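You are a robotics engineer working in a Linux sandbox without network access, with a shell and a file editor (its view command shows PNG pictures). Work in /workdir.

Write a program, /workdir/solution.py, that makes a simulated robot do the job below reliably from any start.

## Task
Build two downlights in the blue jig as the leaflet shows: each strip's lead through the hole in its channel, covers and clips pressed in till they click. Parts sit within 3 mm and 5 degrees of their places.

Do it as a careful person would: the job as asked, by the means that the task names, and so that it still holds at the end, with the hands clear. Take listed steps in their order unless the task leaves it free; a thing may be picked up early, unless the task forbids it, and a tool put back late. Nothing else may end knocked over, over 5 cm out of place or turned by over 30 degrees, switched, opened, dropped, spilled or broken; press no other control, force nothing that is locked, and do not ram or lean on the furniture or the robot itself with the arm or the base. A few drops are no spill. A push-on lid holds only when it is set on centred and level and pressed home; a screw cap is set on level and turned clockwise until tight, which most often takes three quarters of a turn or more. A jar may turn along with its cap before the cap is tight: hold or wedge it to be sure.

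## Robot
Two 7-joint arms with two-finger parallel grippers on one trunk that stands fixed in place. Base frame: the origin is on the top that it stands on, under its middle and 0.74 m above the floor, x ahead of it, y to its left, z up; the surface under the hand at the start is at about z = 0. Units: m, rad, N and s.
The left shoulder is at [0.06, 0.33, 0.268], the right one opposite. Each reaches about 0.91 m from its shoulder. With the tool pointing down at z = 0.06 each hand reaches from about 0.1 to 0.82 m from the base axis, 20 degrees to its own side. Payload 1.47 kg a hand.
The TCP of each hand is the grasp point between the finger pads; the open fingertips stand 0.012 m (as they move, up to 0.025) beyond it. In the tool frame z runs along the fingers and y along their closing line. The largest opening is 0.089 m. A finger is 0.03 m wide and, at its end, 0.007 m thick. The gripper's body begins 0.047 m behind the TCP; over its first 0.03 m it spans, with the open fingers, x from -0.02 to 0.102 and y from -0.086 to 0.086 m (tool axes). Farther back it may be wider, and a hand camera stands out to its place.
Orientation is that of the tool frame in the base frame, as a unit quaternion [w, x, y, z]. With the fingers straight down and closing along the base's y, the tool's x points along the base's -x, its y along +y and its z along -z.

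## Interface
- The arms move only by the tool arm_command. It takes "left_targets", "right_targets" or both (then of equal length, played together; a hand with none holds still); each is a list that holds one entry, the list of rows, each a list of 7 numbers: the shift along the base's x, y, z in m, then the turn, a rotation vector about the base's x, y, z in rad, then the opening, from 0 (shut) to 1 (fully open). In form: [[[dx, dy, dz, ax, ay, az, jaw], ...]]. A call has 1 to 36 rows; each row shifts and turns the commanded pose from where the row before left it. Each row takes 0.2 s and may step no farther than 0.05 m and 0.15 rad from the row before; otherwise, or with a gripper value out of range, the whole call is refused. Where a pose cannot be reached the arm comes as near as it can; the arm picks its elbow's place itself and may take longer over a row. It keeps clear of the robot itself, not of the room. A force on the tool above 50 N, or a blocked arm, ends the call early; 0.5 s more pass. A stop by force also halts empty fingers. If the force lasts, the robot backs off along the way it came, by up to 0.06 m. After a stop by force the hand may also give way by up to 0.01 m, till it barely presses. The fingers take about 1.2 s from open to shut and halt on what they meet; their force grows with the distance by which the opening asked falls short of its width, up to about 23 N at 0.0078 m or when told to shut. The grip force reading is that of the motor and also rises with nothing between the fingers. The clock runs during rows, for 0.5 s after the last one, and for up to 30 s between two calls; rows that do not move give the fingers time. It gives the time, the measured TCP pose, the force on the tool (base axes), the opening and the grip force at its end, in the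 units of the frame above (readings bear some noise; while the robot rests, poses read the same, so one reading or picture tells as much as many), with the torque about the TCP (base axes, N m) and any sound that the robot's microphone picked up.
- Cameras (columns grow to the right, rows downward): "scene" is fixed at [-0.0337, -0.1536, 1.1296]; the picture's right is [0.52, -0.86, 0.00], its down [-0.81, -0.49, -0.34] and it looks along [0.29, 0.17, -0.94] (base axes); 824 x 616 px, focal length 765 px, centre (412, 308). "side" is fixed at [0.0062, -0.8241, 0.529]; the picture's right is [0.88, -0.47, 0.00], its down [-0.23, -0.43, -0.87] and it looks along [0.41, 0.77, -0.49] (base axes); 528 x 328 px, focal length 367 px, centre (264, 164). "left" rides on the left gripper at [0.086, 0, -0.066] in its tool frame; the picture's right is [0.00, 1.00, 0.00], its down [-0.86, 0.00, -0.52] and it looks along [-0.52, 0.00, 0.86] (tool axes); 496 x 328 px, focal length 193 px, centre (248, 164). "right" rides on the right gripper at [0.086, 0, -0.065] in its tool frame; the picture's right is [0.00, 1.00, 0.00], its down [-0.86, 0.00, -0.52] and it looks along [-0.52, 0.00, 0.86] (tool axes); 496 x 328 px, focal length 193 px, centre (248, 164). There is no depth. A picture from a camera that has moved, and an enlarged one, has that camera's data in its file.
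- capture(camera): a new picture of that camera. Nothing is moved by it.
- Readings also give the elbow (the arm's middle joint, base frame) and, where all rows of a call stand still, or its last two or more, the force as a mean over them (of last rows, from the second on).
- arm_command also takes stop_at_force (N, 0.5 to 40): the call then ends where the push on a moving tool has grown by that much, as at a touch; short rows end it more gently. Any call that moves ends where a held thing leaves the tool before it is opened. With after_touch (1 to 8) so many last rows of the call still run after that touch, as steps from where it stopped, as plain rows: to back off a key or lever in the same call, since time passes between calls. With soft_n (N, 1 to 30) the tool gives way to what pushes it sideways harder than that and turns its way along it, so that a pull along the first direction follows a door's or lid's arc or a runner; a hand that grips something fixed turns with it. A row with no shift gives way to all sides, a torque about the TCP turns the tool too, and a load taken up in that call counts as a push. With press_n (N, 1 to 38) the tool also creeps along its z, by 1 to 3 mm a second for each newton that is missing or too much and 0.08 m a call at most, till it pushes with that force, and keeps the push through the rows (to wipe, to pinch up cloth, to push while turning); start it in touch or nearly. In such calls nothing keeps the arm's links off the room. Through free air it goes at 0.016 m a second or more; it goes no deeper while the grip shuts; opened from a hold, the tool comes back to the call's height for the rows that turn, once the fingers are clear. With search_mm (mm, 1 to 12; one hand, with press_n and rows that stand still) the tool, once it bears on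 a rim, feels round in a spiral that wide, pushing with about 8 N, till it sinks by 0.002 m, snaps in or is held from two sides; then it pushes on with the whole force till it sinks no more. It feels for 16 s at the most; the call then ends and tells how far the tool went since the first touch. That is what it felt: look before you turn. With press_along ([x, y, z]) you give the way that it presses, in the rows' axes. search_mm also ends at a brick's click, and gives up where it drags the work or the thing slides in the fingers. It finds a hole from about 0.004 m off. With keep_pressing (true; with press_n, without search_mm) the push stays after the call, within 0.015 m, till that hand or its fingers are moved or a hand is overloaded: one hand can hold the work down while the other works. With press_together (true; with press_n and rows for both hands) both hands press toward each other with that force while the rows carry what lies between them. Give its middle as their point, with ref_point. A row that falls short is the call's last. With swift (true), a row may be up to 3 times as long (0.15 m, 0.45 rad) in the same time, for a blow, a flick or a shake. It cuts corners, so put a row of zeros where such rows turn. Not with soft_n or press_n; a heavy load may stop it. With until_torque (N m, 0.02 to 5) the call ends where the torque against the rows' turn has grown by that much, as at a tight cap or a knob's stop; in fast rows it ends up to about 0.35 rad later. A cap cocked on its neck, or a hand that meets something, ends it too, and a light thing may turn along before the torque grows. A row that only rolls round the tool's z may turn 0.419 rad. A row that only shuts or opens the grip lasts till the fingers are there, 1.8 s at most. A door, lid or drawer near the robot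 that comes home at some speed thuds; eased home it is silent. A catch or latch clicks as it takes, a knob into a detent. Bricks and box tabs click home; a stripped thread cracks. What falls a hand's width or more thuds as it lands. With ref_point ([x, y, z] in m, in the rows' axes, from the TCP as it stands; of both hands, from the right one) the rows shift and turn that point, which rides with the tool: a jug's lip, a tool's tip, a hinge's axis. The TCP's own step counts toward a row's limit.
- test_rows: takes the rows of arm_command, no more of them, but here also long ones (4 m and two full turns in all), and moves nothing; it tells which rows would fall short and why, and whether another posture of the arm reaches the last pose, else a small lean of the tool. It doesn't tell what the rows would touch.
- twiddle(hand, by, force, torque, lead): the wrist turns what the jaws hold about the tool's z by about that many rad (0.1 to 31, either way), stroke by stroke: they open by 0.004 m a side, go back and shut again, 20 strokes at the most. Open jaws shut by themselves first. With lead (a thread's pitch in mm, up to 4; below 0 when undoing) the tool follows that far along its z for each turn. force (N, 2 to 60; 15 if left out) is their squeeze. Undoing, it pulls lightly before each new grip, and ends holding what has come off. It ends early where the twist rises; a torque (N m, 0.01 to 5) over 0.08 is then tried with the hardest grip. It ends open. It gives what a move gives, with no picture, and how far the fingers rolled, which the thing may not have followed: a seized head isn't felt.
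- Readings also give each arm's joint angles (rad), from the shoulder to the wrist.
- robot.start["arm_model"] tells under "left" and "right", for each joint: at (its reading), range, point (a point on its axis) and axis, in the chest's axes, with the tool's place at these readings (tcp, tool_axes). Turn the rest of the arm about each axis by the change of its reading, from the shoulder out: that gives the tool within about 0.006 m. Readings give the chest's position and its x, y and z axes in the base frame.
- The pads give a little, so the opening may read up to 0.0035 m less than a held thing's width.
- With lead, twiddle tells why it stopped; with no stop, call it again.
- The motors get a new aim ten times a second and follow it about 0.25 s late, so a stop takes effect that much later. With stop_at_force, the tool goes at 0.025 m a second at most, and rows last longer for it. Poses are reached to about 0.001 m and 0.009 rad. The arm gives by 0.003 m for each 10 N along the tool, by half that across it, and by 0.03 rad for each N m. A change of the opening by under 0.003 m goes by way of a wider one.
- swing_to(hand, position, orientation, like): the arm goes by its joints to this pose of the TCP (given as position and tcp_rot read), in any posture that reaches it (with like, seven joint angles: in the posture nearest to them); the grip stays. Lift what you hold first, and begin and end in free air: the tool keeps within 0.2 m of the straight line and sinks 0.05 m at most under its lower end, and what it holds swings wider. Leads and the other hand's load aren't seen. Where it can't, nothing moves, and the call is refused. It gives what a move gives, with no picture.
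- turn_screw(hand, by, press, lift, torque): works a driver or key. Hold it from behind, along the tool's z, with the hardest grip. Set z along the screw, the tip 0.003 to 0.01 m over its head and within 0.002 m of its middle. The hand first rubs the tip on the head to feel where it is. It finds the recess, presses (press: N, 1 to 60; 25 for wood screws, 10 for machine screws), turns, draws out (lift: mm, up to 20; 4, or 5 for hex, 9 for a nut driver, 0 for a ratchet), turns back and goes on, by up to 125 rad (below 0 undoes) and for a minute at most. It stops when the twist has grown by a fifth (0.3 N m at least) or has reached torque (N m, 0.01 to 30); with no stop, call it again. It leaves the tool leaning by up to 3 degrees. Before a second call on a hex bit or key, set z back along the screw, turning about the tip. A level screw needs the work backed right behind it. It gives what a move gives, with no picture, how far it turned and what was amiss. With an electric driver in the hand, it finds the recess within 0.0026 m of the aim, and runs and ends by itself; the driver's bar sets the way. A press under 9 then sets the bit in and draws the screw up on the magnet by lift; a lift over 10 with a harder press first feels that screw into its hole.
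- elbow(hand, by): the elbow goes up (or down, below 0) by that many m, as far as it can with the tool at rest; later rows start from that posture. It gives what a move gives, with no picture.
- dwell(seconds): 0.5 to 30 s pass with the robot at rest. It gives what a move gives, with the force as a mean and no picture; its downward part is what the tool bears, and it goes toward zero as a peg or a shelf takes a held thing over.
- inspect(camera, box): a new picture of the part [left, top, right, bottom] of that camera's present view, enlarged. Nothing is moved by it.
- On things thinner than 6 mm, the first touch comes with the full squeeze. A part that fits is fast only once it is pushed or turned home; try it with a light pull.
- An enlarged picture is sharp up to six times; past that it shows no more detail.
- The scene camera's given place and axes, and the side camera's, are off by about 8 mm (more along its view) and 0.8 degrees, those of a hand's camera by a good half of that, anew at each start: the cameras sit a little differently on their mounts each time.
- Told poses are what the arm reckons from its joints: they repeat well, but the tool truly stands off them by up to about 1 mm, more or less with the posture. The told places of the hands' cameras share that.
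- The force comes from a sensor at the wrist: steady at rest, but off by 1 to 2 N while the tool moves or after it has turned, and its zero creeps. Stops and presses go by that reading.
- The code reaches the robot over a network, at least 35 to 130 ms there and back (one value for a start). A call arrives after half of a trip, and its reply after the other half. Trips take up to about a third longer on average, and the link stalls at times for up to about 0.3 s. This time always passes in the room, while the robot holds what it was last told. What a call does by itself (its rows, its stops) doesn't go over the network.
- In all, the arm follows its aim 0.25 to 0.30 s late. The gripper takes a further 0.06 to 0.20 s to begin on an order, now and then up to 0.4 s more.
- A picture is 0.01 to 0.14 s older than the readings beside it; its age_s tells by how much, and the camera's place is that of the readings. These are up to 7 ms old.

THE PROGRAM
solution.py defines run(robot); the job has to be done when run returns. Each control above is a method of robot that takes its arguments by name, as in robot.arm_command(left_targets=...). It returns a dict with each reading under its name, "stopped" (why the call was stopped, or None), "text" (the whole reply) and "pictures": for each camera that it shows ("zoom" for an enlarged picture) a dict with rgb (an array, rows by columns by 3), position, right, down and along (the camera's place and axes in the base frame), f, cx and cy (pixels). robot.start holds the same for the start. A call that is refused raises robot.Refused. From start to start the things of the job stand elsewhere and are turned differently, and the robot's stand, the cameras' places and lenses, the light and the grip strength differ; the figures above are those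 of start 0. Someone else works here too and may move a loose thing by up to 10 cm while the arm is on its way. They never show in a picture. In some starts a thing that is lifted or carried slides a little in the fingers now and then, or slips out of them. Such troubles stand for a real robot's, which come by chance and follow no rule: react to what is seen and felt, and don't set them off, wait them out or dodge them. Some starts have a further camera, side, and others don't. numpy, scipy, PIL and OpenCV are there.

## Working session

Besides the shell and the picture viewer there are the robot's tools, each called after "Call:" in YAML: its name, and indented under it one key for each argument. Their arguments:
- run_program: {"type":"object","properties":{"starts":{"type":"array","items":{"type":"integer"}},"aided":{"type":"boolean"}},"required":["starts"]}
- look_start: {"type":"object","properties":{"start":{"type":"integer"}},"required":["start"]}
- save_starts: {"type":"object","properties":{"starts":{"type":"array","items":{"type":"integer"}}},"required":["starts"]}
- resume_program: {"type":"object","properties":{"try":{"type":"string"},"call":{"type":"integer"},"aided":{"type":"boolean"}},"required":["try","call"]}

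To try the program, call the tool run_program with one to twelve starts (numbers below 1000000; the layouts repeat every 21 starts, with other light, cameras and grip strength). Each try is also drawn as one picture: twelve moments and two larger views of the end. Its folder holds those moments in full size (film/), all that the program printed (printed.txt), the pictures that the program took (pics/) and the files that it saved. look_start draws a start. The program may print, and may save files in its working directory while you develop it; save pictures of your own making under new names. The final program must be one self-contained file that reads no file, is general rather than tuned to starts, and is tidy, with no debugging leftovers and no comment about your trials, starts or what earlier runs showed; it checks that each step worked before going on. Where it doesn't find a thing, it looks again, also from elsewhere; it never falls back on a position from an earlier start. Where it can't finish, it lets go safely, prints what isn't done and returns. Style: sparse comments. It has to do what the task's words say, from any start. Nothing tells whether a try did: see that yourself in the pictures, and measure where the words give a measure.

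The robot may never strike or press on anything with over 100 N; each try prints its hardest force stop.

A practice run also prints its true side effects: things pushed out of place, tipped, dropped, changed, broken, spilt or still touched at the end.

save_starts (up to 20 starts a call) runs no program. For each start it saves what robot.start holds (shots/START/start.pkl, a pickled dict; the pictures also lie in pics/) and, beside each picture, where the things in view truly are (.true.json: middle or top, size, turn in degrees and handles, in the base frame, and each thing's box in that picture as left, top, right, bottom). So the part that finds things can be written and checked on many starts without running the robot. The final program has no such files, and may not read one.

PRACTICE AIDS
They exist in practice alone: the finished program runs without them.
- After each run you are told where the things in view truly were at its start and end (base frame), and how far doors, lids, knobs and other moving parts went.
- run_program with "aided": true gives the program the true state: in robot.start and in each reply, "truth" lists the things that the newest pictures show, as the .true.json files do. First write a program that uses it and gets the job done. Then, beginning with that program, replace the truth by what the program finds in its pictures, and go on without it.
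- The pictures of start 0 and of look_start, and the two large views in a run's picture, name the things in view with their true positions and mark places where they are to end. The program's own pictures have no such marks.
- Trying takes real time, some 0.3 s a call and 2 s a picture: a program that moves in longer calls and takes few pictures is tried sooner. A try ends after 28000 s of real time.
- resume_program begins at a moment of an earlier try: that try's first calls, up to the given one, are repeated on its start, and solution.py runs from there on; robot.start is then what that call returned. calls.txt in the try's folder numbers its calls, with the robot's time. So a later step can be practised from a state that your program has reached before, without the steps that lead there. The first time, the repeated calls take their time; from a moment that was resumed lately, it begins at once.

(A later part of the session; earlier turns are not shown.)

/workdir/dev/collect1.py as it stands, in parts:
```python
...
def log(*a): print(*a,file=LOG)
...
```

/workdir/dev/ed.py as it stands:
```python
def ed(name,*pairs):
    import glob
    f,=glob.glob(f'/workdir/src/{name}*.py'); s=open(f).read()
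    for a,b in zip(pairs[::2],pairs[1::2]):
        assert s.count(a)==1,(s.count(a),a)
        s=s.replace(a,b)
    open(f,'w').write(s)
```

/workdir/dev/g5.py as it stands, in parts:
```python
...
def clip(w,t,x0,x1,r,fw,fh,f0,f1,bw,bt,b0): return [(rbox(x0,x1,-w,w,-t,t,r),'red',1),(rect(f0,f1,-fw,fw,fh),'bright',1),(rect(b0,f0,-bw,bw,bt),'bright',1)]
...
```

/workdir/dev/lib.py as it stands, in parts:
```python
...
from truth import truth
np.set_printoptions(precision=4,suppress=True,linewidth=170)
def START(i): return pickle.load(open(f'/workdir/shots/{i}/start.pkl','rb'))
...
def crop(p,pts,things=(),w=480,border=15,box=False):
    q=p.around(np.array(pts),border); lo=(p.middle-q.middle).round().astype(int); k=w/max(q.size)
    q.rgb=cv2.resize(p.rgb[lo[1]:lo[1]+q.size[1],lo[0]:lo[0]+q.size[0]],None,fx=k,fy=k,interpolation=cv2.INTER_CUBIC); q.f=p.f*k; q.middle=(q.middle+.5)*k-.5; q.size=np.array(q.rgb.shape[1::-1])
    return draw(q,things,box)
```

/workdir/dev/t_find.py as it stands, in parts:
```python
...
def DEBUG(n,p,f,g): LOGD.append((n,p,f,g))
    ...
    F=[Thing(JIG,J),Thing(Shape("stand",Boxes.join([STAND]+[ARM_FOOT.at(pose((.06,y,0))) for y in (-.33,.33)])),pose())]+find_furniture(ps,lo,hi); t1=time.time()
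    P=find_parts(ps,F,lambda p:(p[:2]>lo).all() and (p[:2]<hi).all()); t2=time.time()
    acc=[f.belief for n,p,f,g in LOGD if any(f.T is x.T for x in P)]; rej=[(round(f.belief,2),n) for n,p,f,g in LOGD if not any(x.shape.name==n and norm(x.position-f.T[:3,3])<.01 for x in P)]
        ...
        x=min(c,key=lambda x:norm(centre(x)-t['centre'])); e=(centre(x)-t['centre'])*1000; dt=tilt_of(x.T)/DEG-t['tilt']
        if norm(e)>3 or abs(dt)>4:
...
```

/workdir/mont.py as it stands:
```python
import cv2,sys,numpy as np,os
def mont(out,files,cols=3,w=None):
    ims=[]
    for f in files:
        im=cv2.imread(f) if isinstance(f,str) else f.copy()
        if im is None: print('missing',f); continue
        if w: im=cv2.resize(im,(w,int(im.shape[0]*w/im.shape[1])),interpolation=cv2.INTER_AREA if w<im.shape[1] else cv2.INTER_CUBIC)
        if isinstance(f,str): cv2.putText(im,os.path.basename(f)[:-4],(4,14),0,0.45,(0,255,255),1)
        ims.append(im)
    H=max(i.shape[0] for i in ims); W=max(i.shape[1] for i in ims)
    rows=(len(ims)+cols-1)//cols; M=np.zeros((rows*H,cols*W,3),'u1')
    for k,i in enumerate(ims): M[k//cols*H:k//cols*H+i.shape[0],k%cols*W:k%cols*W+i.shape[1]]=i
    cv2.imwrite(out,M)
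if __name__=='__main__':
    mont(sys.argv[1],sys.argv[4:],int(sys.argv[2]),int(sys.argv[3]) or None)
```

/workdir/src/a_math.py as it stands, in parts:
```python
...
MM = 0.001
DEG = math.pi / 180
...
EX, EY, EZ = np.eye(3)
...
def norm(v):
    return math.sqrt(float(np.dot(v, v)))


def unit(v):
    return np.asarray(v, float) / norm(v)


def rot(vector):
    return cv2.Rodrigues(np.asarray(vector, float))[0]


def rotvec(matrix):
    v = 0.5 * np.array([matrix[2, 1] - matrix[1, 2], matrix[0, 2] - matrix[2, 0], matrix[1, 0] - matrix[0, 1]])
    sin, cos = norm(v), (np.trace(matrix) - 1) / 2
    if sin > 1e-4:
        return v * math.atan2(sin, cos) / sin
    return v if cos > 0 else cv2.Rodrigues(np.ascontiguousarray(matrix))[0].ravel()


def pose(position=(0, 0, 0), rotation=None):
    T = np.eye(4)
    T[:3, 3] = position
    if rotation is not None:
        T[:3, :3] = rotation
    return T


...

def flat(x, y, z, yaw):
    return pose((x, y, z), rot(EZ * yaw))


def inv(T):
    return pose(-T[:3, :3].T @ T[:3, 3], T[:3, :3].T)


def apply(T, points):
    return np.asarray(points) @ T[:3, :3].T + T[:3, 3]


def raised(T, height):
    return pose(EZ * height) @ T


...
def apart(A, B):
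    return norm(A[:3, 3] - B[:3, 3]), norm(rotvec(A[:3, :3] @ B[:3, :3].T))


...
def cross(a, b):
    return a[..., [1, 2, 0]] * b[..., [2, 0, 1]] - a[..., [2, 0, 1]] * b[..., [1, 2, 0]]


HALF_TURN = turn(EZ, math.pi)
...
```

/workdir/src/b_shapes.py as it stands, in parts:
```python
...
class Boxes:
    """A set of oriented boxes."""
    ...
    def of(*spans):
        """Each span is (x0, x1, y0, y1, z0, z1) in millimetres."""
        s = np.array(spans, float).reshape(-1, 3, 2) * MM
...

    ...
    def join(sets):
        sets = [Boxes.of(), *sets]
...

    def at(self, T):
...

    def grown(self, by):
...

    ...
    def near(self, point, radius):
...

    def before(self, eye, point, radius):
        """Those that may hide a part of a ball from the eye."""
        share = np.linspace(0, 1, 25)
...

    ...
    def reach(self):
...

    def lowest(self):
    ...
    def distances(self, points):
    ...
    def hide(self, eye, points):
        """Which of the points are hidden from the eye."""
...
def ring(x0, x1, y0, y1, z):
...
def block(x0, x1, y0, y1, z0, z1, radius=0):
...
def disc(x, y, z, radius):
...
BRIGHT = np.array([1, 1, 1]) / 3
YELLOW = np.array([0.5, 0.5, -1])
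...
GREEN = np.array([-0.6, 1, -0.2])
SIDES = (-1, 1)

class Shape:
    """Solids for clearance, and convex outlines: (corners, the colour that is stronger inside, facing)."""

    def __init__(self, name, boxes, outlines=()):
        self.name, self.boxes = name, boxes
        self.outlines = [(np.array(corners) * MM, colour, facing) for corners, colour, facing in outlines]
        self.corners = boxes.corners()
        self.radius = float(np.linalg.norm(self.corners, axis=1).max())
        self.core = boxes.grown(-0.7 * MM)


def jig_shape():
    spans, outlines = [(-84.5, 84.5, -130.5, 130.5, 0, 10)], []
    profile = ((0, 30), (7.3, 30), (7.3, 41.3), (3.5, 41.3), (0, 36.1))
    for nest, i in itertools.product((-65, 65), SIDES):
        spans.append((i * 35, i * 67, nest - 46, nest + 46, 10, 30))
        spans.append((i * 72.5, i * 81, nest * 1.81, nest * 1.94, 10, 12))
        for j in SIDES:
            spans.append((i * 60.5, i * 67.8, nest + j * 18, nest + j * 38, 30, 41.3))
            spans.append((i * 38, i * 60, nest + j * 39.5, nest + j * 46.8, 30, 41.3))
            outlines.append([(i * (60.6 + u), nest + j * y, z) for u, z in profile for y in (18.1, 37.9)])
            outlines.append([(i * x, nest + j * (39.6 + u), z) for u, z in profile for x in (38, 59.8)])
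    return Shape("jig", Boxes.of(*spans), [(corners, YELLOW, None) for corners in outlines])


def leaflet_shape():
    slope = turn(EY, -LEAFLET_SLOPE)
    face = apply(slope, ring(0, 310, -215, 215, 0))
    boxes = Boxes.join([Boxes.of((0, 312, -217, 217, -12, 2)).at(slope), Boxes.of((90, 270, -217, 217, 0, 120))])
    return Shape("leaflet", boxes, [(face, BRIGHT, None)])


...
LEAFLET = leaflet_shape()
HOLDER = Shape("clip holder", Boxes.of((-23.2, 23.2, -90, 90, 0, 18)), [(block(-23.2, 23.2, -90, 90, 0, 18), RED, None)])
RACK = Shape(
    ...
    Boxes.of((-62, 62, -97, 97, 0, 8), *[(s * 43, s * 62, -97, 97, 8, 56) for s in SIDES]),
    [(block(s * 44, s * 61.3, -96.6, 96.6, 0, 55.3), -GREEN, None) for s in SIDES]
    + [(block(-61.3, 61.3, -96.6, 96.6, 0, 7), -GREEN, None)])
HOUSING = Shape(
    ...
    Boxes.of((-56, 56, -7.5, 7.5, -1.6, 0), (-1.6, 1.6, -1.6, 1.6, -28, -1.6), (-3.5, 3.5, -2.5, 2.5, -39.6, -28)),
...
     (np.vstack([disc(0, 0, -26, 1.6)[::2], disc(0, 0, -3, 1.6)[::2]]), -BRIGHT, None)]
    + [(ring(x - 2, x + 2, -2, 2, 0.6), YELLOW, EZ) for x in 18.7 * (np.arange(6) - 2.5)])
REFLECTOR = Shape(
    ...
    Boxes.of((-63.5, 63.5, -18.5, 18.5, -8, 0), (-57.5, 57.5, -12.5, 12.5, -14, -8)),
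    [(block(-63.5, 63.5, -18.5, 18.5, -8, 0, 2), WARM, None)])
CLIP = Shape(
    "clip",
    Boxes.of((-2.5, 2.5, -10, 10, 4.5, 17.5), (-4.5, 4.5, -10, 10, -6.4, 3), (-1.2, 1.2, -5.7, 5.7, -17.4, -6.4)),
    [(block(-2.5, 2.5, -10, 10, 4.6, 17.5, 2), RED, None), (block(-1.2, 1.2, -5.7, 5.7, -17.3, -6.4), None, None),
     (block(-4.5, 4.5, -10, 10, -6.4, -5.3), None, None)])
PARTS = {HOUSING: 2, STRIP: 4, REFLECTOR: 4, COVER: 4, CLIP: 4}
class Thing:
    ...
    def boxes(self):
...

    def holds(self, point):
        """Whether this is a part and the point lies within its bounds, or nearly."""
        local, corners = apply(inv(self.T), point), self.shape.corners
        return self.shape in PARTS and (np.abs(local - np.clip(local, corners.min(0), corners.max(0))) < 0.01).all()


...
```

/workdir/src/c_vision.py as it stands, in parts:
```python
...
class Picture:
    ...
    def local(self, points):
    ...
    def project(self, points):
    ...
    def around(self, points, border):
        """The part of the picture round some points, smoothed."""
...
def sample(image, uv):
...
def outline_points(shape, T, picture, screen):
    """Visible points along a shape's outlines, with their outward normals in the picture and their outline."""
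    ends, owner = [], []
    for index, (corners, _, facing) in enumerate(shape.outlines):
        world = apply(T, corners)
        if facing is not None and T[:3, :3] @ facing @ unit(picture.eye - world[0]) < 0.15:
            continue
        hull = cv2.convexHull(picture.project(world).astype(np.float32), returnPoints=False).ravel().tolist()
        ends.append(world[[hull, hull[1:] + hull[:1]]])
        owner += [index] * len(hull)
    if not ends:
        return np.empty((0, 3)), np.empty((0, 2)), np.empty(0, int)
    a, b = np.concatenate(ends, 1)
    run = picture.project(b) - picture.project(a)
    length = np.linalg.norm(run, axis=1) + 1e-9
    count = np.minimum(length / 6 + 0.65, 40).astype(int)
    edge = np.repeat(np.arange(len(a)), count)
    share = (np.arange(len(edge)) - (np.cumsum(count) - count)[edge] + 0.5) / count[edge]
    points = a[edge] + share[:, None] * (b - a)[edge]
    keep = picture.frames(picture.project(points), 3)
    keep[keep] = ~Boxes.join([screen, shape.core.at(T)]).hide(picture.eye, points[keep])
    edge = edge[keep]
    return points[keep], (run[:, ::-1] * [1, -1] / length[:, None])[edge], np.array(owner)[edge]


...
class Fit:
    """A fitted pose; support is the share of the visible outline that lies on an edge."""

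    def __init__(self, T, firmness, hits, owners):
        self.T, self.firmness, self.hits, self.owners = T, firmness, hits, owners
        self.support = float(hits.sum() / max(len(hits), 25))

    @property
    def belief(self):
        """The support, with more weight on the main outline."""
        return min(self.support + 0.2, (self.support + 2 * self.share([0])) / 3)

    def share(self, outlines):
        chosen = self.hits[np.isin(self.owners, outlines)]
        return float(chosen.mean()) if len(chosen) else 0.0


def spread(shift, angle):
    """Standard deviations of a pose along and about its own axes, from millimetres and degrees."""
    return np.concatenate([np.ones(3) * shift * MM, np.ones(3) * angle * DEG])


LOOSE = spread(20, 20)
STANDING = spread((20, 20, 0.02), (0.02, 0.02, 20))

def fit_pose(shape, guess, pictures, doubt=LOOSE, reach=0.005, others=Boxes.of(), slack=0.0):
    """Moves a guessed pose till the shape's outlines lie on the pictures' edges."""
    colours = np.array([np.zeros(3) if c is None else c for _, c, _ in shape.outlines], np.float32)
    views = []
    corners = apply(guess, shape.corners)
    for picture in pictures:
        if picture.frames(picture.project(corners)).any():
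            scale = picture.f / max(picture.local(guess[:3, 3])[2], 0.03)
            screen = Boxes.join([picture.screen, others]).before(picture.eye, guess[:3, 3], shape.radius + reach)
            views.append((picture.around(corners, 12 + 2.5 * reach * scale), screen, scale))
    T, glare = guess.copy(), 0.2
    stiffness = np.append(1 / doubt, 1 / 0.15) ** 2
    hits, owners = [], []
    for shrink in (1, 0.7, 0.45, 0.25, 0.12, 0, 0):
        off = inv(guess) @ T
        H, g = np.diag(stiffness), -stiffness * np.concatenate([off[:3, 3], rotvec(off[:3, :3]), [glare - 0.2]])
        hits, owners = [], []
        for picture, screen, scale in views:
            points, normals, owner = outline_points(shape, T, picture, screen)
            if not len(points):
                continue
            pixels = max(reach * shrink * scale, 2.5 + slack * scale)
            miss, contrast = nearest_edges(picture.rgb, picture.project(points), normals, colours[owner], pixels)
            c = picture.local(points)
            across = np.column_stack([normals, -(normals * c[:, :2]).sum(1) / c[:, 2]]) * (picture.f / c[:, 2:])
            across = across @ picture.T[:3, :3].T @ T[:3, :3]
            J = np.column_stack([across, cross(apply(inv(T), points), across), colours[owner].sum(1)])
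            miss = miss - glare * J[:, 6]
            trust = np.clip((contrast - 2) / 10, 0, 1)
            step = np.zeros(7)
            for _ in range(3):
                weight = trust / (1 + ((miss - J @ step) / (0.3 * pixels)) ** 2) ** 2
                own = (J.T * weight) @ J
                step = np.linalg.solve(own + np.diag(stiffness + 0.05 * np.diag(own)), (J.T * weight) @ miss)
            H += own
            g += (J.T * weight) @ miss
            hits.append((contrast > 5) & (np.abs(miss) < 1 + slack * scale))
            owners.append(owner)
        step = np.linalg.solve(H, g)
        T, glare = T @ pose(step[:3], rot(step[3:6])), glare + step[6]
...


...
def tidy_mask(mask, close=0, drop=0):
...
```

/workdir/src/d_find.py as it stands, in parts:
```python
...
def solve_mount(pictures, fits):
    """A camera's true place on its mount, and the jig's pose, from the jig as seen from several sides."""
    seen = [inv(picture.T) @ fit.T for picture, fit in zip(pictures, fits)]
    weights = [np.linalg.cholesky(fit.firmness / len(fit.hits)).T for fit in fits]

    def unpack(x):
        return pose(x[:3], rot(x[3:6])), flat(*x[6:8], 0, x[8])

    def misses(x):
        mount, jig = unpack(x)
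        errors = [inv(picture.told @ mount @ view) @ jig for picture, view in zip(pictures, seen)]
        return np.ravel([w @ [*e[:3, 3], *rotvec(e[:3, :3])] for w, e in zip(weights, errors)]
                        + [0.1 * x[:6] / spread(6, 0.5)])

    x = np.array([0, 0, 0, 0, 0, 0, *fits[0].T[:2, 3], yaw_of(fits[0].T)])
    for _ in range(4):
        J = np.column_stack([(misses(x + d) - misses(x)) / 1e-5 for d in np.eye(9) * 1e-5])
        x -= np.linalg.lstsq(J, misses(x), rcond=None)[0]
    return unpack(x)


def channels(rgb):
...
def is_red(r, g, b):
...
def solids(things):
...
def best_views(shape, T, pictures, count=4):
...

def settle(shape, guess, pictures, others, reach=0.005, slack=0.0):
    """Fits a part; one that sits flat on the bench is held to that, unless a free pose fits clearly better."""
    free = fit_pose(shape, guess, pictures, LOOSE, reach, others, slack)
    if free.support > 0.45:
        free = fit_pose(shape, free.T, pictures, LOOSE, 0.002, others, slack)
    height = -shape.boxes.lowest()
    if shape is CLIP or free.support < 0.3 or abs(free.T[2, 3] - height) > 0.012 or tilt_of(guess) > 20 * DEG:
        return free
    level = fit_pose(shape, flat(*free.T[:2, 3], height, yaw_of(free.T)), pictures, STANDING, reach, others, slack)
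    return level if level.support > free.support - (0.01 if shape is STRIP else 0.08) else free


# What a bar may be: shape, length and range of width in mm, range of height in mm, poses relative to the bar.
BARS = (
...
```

View /workdir/v/a.png

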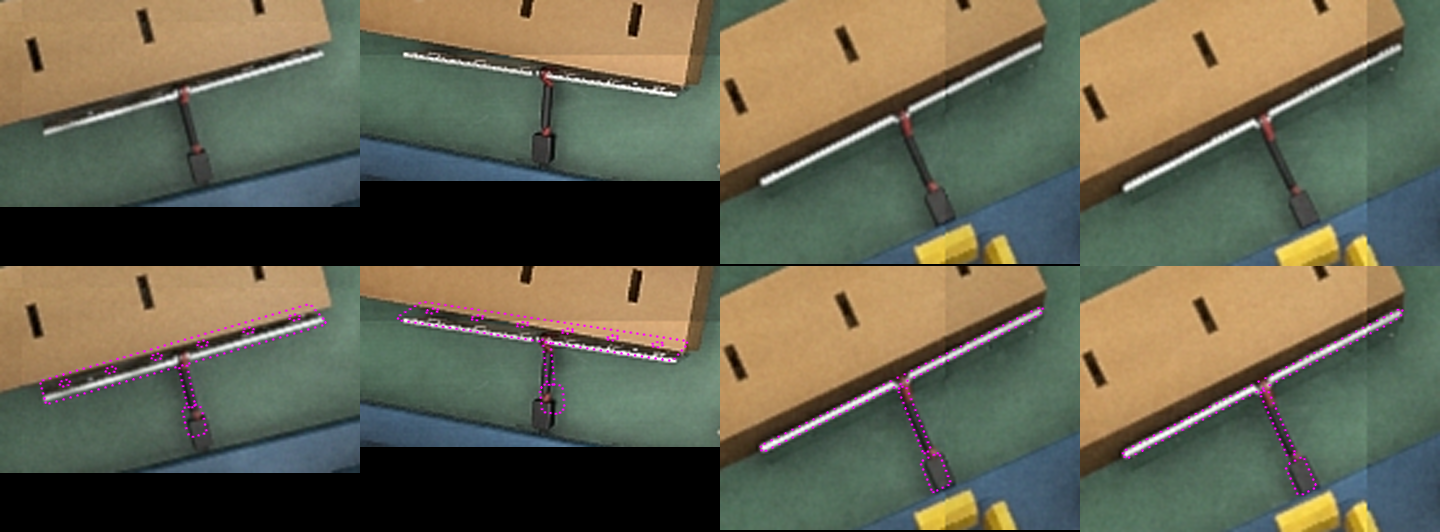

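```bash
cd /workdir && python3 - <<'E'
exec(open('/workdir/dev/ed.py').read())
ed('b_','''    """Solids for clearance, and convex outlines: (corners, the colour that is stronger inside, facing)."""

    def __init__(self, name, boxes, outlines=()):
        self.name, self.boxes = name, boxes
        self.outlines = [(np.array(corners) * MM, colour, facing) for corners, colour, facing in outlines]
''','''    """Solids for clearance; convex outlines as (corners, the colour that is stronger inside, the sides that
    they show from), of which the first few are the main ones; and the directions that are up when it rests."""

    def __init__(self, name, boxes, outlines=(), main=1, rests=(EZ,)):
        self.name, self.boxes, self.main, self.rests = name, boxes, main, rests
        self.outlines = [(np.array(corners) * MM, colour, np.reshape(sides, (-1, 3)))
                         for corners, colour, *sides in outlines]
''',
'(corners, YELLOW, None)','(corners, YELLOW)','''    face = apply(slope, ring(0, 310, -215, 215, 0))
''','',', [(face, BRIGHT, None)])',')','RED, None)])','RED)])','-GREEN, None) for','-GREEN) for','-GREEN, None)])','-GREEN)])',
'''    [(block(-56, 56, -7.5, 7.5, -1.6, 0), BRIGHT, None), (block(-3.5, 3.5, -2.5, 2.5, -39.4, -28), -BRIGHT, None),
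     (np.vstack([disc(0, 0, -26, 1.6)[::2], disc(0, 0, -3, 1.6)[::2]]), -BRIGHT, None)]
    + [(ring(x - 2, x + 2, -2, 2, 0.6), YELLOW, EZ) for x in 18.7 * (np.arange(6) - 2.5)])''',
'''    [(block(-56, 56, -7.5, 7.5, -1.6, 0), BRIGHT, EZ),
     *[(block(-56, 56, s * 7.4, s * 7.5, -1.6, 0), BRIGHT, -EZ, s * EY) for s in SIDES],
     (block(-3.5, 3.5, -2.5, 2.5, -39.4, -28), -BRIGHT),
     (np.vstack([disc(0, 0, -26, 1.6)[::2], disc(0, 0, -3, 1.6)[::2]]), -BRIGHT),
     *[(ring(x - 2, x + 2, -2, 2, 0.6), YELLOW, EZ + EY / 4, EZ - EY / 4) for x in 18.7 * (np.arange(6) - 2.5)]],
    main=3, rests=(EZ, unit((0, 1, 0.14)), unit((0, -1, 0.14)), -EZ))''',
'WARM, None)','WARM)',
'''RED, None), (block(-1.2, 1.2, -5.7, 5.7, -17.3, -6.4), None, None),
     (block(-4.5, 4.5, -10, 10, -6.4, -5.3), None, None)])''','''RED), (block(-1.2, 1.2, -5.7, 5.7, -17.3, -6.4), ANY),
     (block(-4.5, 4.5, -10, 10, -6.4, -5.3), ANY)],
    rests=(EX, -EX, EY, -EY))''','SIDES = (','ANY = np.zeros(3)\nSIDES = (')
ed('a_','def flat(','''def aligning(a, b):
    """The least rotation that takes one direction to another."""
    axis = cross(a, b) + 1e-9
    return rot(unit(axis) * math.atan2(norm(axis), a @ b))


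def flat(''')
ed('c_','''(corners, _, facing) in''','(corners, _, sides) in',
'if facing is not None and T[:3, :3] @ facing @ unit(picture.eye - world[0]) < 0.15:','if (sides @ (unit(picture.eye - world[0]) @ T[:3, :3]) < 0.03).any():',
'''    def __init__(self, T, firmness, hits, owners):
        self.T, self.firmness, self.hits, self.owners = T, firmness, hits, owners
        self.support = float(hits.sum() / max(len(hits), 25))

    @property
    def belief(self):
        """The support, with more weight on the main outline."""
        return min(self.support + 0.2, (self.support + 2 * self.share([0])) / 3)

    def share(self, outlines):
        chosen = self.hits[np.isin(self.owners, outlines)]
        return float(chosen.mean()) if len(chosen) else 0.0
''','''    def __init__(self, T, firmness, hits, main):
        self.T, self.firmness, self.count = T, firmness, len(hits)
        self.support = float(hits.sum() / max(len(hits), 25))
        self.belief = min(self.support + 0.2, (self.support + 2 * hits[main].sum() / max(main.sum(), 10)) / 3)
''',
'along and about its own axes,','along and about three axes,',
'others=Boxes.of(), slack=0.0):','others=Boxes.of(), slack=0.0, axes=np.eye(3)):',
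'[np.zeros(3) if c is None else c for _, c, _ in shape.outlines]','[colour for _, colour, _ in shape.outlines]',
'''        off = inv(guess) @ T
        H, g = np.diag(stiffness), -stiffness * np.concatenate([off[:3, 3], rotvec(off[:3, :3]), [glare - 0.2]])
''','''        off = np.array([T[:3, 3] - guess[:3, 3], rotvec(T[:3, :3] @ guess[:3, :3].T)]) @ axes
        H, g = np.diag(stiffness), -stiffness * np.append(off, glare - 0.2)
''',
'''            across = across @ picture.T[:3, :3].T @ T[:3, :3]
            J = np.column_stack([across, cross(apply(inv(T), points), across), colours[owner].sum(1)])''',
'''            across = across @ picture.T[:3, :3].T @ axes
            J = np.column_stack([across, cross((points - T[:3, 3]) @ axes, across), colours[owner].sum(1)])''',
'''        T, glare = T @ pose(step[:3], rot(step[3:6])), glare + step[6]
    return Fit(T, H[:6, :6], np.concatenate([np.empty(0, bool), *hits]), np.concatenate([np.empty(0, int), *owners]))''',
'''        T, glare = pose(T[:3, 3] + axes @ step[:3], rot(axes @ step[3:6]) @ T[:3, :3]), glare + step[6]
    return Fit(T, H[:6, :6], np.array(hits, bool), np.array(owners, int) < shape.main)''',
'hits.append((contrast','hits.extend((contrast','owners.append(owner)','owners.extend(owner)')
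s=open('/workdir/src/d_find.py').read()
i=s.index('def settle'); j=s.index('# What a bar may be')
s=s[:i]+'''def resting(shape, T, others):
    """The nearest pose in which a part rests flat on the bench or on a plate, or None if there is none near."""
    up = max((T[:3, :3] @ up for up in shape.rests), key=lambda up: up[2])
    T = pose(T[:3, 3], aligning(up, EZ) @ T[:3, :3])
    plates = others.near(T[:3, 3] * [1, 1, 0], MM)
    tops = [top for top in (plates.centre + plates.reach())[:, 2] if top < 0.02]
    drop = shape.boxes.at(T).lowest() - max(tops, default=0)
    return raised(T, -drop) if up[2] > math.cos(25 * DEG) and abs(drop) < 0.008 else None


def settle(shape, guess, pictures, others, reach=0.005, slack=0.0):
    """Fits a part, and holds it to a resting pose unless a free one fits clearly better."""
    free = fit_pose(shape, guess, pictures, LOOSE, reach, others, slack)
    if free.support < 0.3:
        return free
    free = fit_pose(shape, free.T, pictures, LOOSE, 0.002, others, slack)
    rest = resting(shape, free.T, others)
    if rest is None:
        return free
    level = fit_pose(shape, rest, pictures, STANDING, min(reach, 0.004), others, slack)
    sunk = shape.boxes.at(free.T).lowest() < shape.boxes.at(rest).lowest() - 1.5 * MM
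    return level if level.support > free.support - (0.15 if sunk else 0.06) else free


'''+s[j:]+'''

def red_spots(pictures):
    """Places where the lines of sight to red patches of a clip's size meet, the best attested first."""
    lines = []
    for index, picture in enumerate(pictures):
        _, _, stats, middles = cv2.connectedComponentsWithStats(tidy_mask(is_red(*channels(picture.rgb)), drop=3))
        for area, middle in zip(stats[1:, 4], middles[1:]):
            size = area * (picture.local(picture.ground(middle))[2] / picture.f / MM) ** 2
            if 30 < size < 900:
                lines.append((index, picture.eye, picture.ground(middle) - picture.eye, size))
    spots = []
    while lines:
        view, eye, ray, size = (np.array(column) for column in zip(*lines))
        heights = np.arange(0, 81)[:, None, None] * MM
        points = eye + ray * (1 - heights / eye[:, 2:])
        spacing = np.linalg.norm(points[:, :, None] - points[:, None], axis=3)
        votes = (np.exp(-(spacing / 0.004) ** 2) * (view[:, None] != view)) @ size * np.sqrt(size)
        level, line = np.unravel_index(votes.argmax(), votes.shape)
        if votes[level, line] < 100:
            break
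        close = spacing[level, line] < 0.008
        spots.append(np.average(points[level, close], 0, size[close] ** 2))
        lines = [entry for entry, used in zip(lines, close) if not used]
    return spots


CLIP_TAB = np.array(list(itertools.product((-1.2, 1.2), (-8.5, 0, 8.5), (6, 11, 16)))) * MM
CLIP_STEEL = np.array([*itertools.product((-2.5, 2.5), (-8, 0, 8), (-5, 0)),
                       *itertools.product((0,), (-4.5, 0, 4.5), (-9, -12.5, -16))]) * MM
CLIP_TURNS = np.array([rot(EZ * yaw * DEG) @ rot(EY * pitch * DEG) @ rot(EZ * roll * DEG)
                       for pitch in range(0, 151, 15) for roll in range(0, 180, 15)
                       for yaw in np.arange(0, 360, 10 / max(math.sin(pitch * DEG), 0.01))])


def clip_likeness(poses, pictures, others):
    """For each pose of a clip, how well red and steel colours lie where its tab and blade would."""
    points = np.vstack([CLIP_TAB, CLIP_STEEL]) @ poses[:, :3, :3].transpose(0, 2, 1) + poses[:, None, :3, 3]
    is_tab = np.arange(points.shape[1]) < len(CLIP_TAB)
    middle, total = points.mean((0, 1)), 0
    for picture in pictures:
        part = picture.around(points[::7].reshape(-1, 3), 8)
        r, g, b = cv2.split(part.rgb + 8)
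        red = np.clip((r / g - 1.45) * 3, 0, 1)
        steel = np.clip(1.7 - 9 * np.maximum(np.abs(np.log(r / g) - 0.06), np.abs(np.log(b / g) + 0.03)), 0, 1)
        uv = part.project(points)
        screen = Boxes.join([picture.screen, others]).before(picture.eye, middle, 0.03)
        ground = part.ground(np.indices(red.shape)[::-1, ::4, ::4].reshape(2, -1).T, middle[2])
        hidden = screen.hide(picture.eye, ground).reshape(red[::4, ::4].shape).astype(np.float32)
        match = np.where(is_tab, sample(red + 0.2 * steel, uv), sample(steel + 0.3 * red, uv))
        total = total + (match + (0.5 - match) * sample(hidden, uv / 4)).mean(1)
    buried = (points[..., 2] < -0.002) | (others.near(middle, 0.03).grown(-MM).distances(points.reshape(-1, 3))
                                          == 0).any(0).reshape(points.shape[:2])
    return total / len(pictures) - buried.mean(1)


def fit_clip(spot, pictures, others, slack=0.0):
    """The best fit of a clip whose red tab lies at a spot; its belief also counts the colours."""
    views = best_views(CLIP, pose(spot), pictures, 5)
    if not views:
        return None
    poses = np.tile(pose(), (len(CLIP_TURNS), 1, 1))
    poses[:, :3, :3], poses[:, :3, 3] = CLIP_TURNS, spot - CLIP_TURNS @ CLIP_TAB.mean(0)
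    guesses = []
    for T in poses[np.argsort(-clip_likeness(poses, views, others))[:80]]:
        if all(min(apart(T, G)[1], apart(T, G @ HALF_TURN)[1]) > 28 * DEG for G in guesses):
            guesses.append(T)
    fits = [settle(CLIP, T, views, others, 0.003, slack) for T in guesses[:4]]
    for fit in fits:
        fit.belief = (fit.support + 2 * clip_likeness(fit.T[None], views, others)[0]) / 3
    return max(fits, key=lambda fit: fit.belief)


def find_clips(pictures, known, inside):
    things = list(known)
    for spot in red_spots(pictures):
        if sum(thing.shape is CLIP for thing in things) == PARTS[CLIP]:
            break
        taken = any(thing.shape is CLIP and thing.holds(spot, 0.002) for thing in things)
        if inside(spot) and not taken and solids(things).grown(-MM).distances(spot[None]).min() > 0:
            fit = fit_clip(spot, pictures, solids(things), 0.3 * MM)
            DEBUG("clip", spot, fit, 0)
            if fit and fit.belief > 0.55:
                things.append(Thing(CLIP, fit.T))
    return things[len(known):]
'''
s=s.replace('len(fit.hits)','fit.count')
open('/workdir/src/d_find.py','w').write(s)
ed('b_','def holds(self, point):','def holds(self, point, margin=0.01):','< 0.01).all()','< margin).all()')
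s=open('/workdir/dev/t_find.py').read()
s=s.replace("(p[:2]<hi).all()); t2","(p[:2]<hi).all()); P+=find_clips(ps,F+P,lambda p:(p[:2]>lo).all() and (p[:2]<hi).all()); IM+=[crop(best_views(CLIP,t.T,ps)[0],t.position+block(-1,1,-1,1,-.1,.1)*.024,[t],180,2,True) for t in P if t.shape is CLIP]; t2").replace("W={}","W={}; IM=[]").replace("if norm(e)>3 or abs(dt)>4:","if norm(e)>3 or abs(dt)>6:")
s+="mont('v/a.png',IM,8)\n"
open('/workdir/dev/t_find.py','w').write(s)
E
python3 dev/t_find.py 2>&1 | head -50
```

```text
21 jistracllecaca [2, 4, 4, 4, 4] 0.4 3.0 31 min acc [0.82 0.86 0.87] max rej [(np.float64(0.34), 'strip'), (np.float64(0.37), 'strip')]
23 jistracllecaca [2, 4, 4, 4, 4] 0.3 4.0 64 min acc [0.82 0.84 0.86] max rej [(np.float64(0.44), 'reflector'), (np.float64(0.63), 'reflector')]
Traceback (most recent call last):
  File "/workdir/dev/t_find.py", line 18, in <module>
    print('  OFF',n,t['centre'],t['tilt'],e.round(1),round(dt,1),[(round(f.belief,2),round(f.share([0]),2),round(tilt_of(f.T)/DEG)) for m,p,f,g in LOGD if m==n and norm(p-t['centre'])<.04])
                                                                                           ^^^^^^^
AttributeError: 'Fit' object has no attribute 'share'
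```

View /workdir/v/a.png

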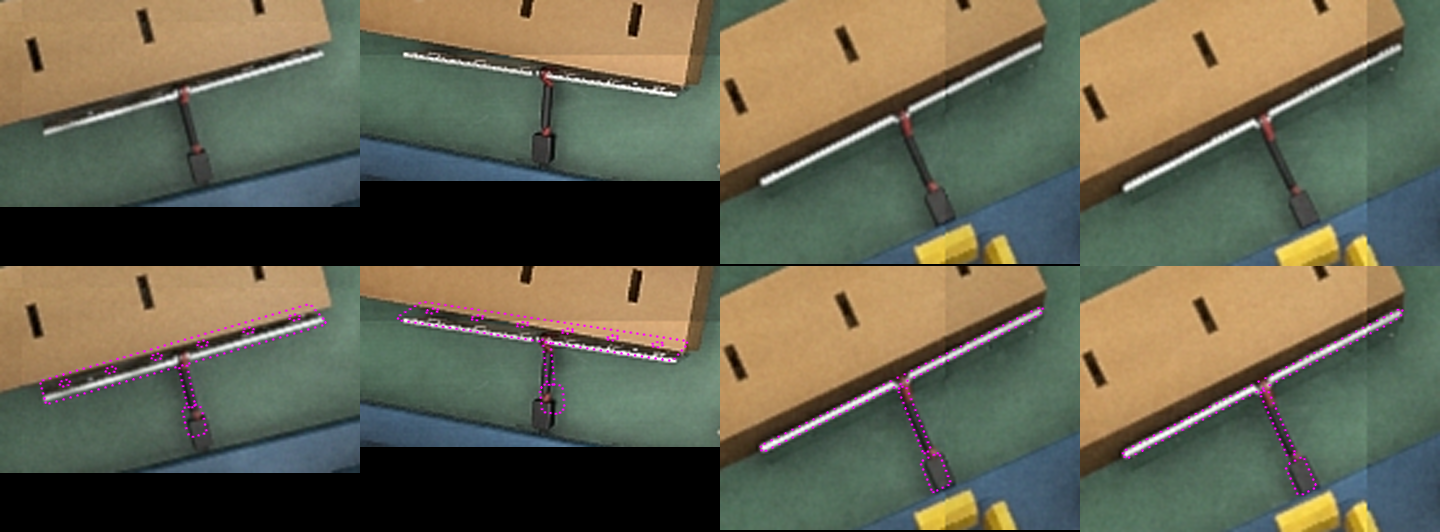

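```bash
cd /workdir && sed -i 's/round(f.share(\[0\]),2),//' dev/t_find.py && sed -i 's/linewidth=170)/linewidth=170,legacy="1.25")/' dev/lib.py && python3 dev/t_find.py 2>&1 | head -50
```

```text
21 jistracllecaca [2, 4, 4, 4, 4] 0.4 3.4 31 min acc [0.82 0.86 0.87] max rej [(0.34, 'strip'), (0.37, 'strip')]
23 jistracllecaca [2, 4, 4, 4, 4] 0.3 3.9 64 min acc [0.82 0.84 0.86] max rej [(0.44, 'reflector'), (0.63, 'reflector')]
  OFF reflector [0.126, -0.054, 0.011] 0 [ 4.2 -8.6 -0.5] 0.0 [(0.82, 0)]
  OFF cover [0.439, -0.153, 0.007] 0 [-1.1  0.   0.5] 8.0 [(0.96, 8)]
25 jistracllecaca [2, 4, 4, 4, 4] 0.3 2.9 26 min acc [0.78 0.83 0.84] max rej [(0.28, 'reflector'), (0.35, 'reflector')]
26 jistracllecaca [2, 4, 4, 4, 4] 0.3 3.9 69 min acc [0.8  0.89 0.91] max rej [(0.42, 'reflector'), (0.45, 'reflector')]
27 jistracllecaca [2, 4, 4, 4, 4] 0.2 2.6 26 min acc [0.8  0.83 0.84] max rej [(0.29, 'reflector'), (0.32, 'reflector')]
28 jistracllecaca [2, 4, 4, 4, 4] 0.2 2.5 23 min acc [0.87 0.87 0.88] max rej [(0.24, 'reflector'), (0.36, 'reflector')]
  OFF strip [0.437, 0.048, 0.005] 82 [-3.   1.9  6.6] 11.2 [(0.94, 93)]
  OFF clip [0.146, 0.129, 0.005] 90 [-1.3  0.2 -0.4] 6.7 [(0.87, 97)]
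30 jistracllecaca [2, 4, 4, 4, 4] 0.3 2.9 34 min acc [0.73 0.83 0.89] max rej [(0.35, 'reflector'), (0.41, 'strip')]
  OFF strip [0.442, 0.331, 0.013] 82 [-3.1  1.7  4.5] 13.3 [(0.95, 95)]
32 jistracllecaca [2, 4, 4, 4, 4] 0.3 3.1 31 min acc [0.83 0.87 0.89] max rej [(0.31, 'reflector'), (0.34, 'reflector')]
33 jistracllecaca [2, 4, 4, 4, 4] 0.3 2.9 35 min acc [0.7  0.86 0.89] max rej [(0.28, 'reflector'), (0.4, 'reflector')]
  OFF strip [0.38, -0.016, 0.03] 0 [ 0.  -2.4  1.8] 2.9 [(0.99, 3)]
36 jistracllecaca [2, 4, 4, 4, 4] 0.3 3.0 30 min acc [0.78 0.89 0.9 ] max rej [(0.36, 'reflector'), (0.41, 'strip')]
37 jistracllecaca [2, 4, 4, 4, 4] 0.3 2.8 27 min acc [0.87 0.87 0.88] max rej [(0.25, 'reflector'), (0.25, 'reflector')]
38 jistracllecaca [2, 4, 4, 4, 4] 0.3 2.6 26 min acc [0.82 0.84 0.89] max rej [(0.4, 'reflector'), (0.43, 'housing')]
```

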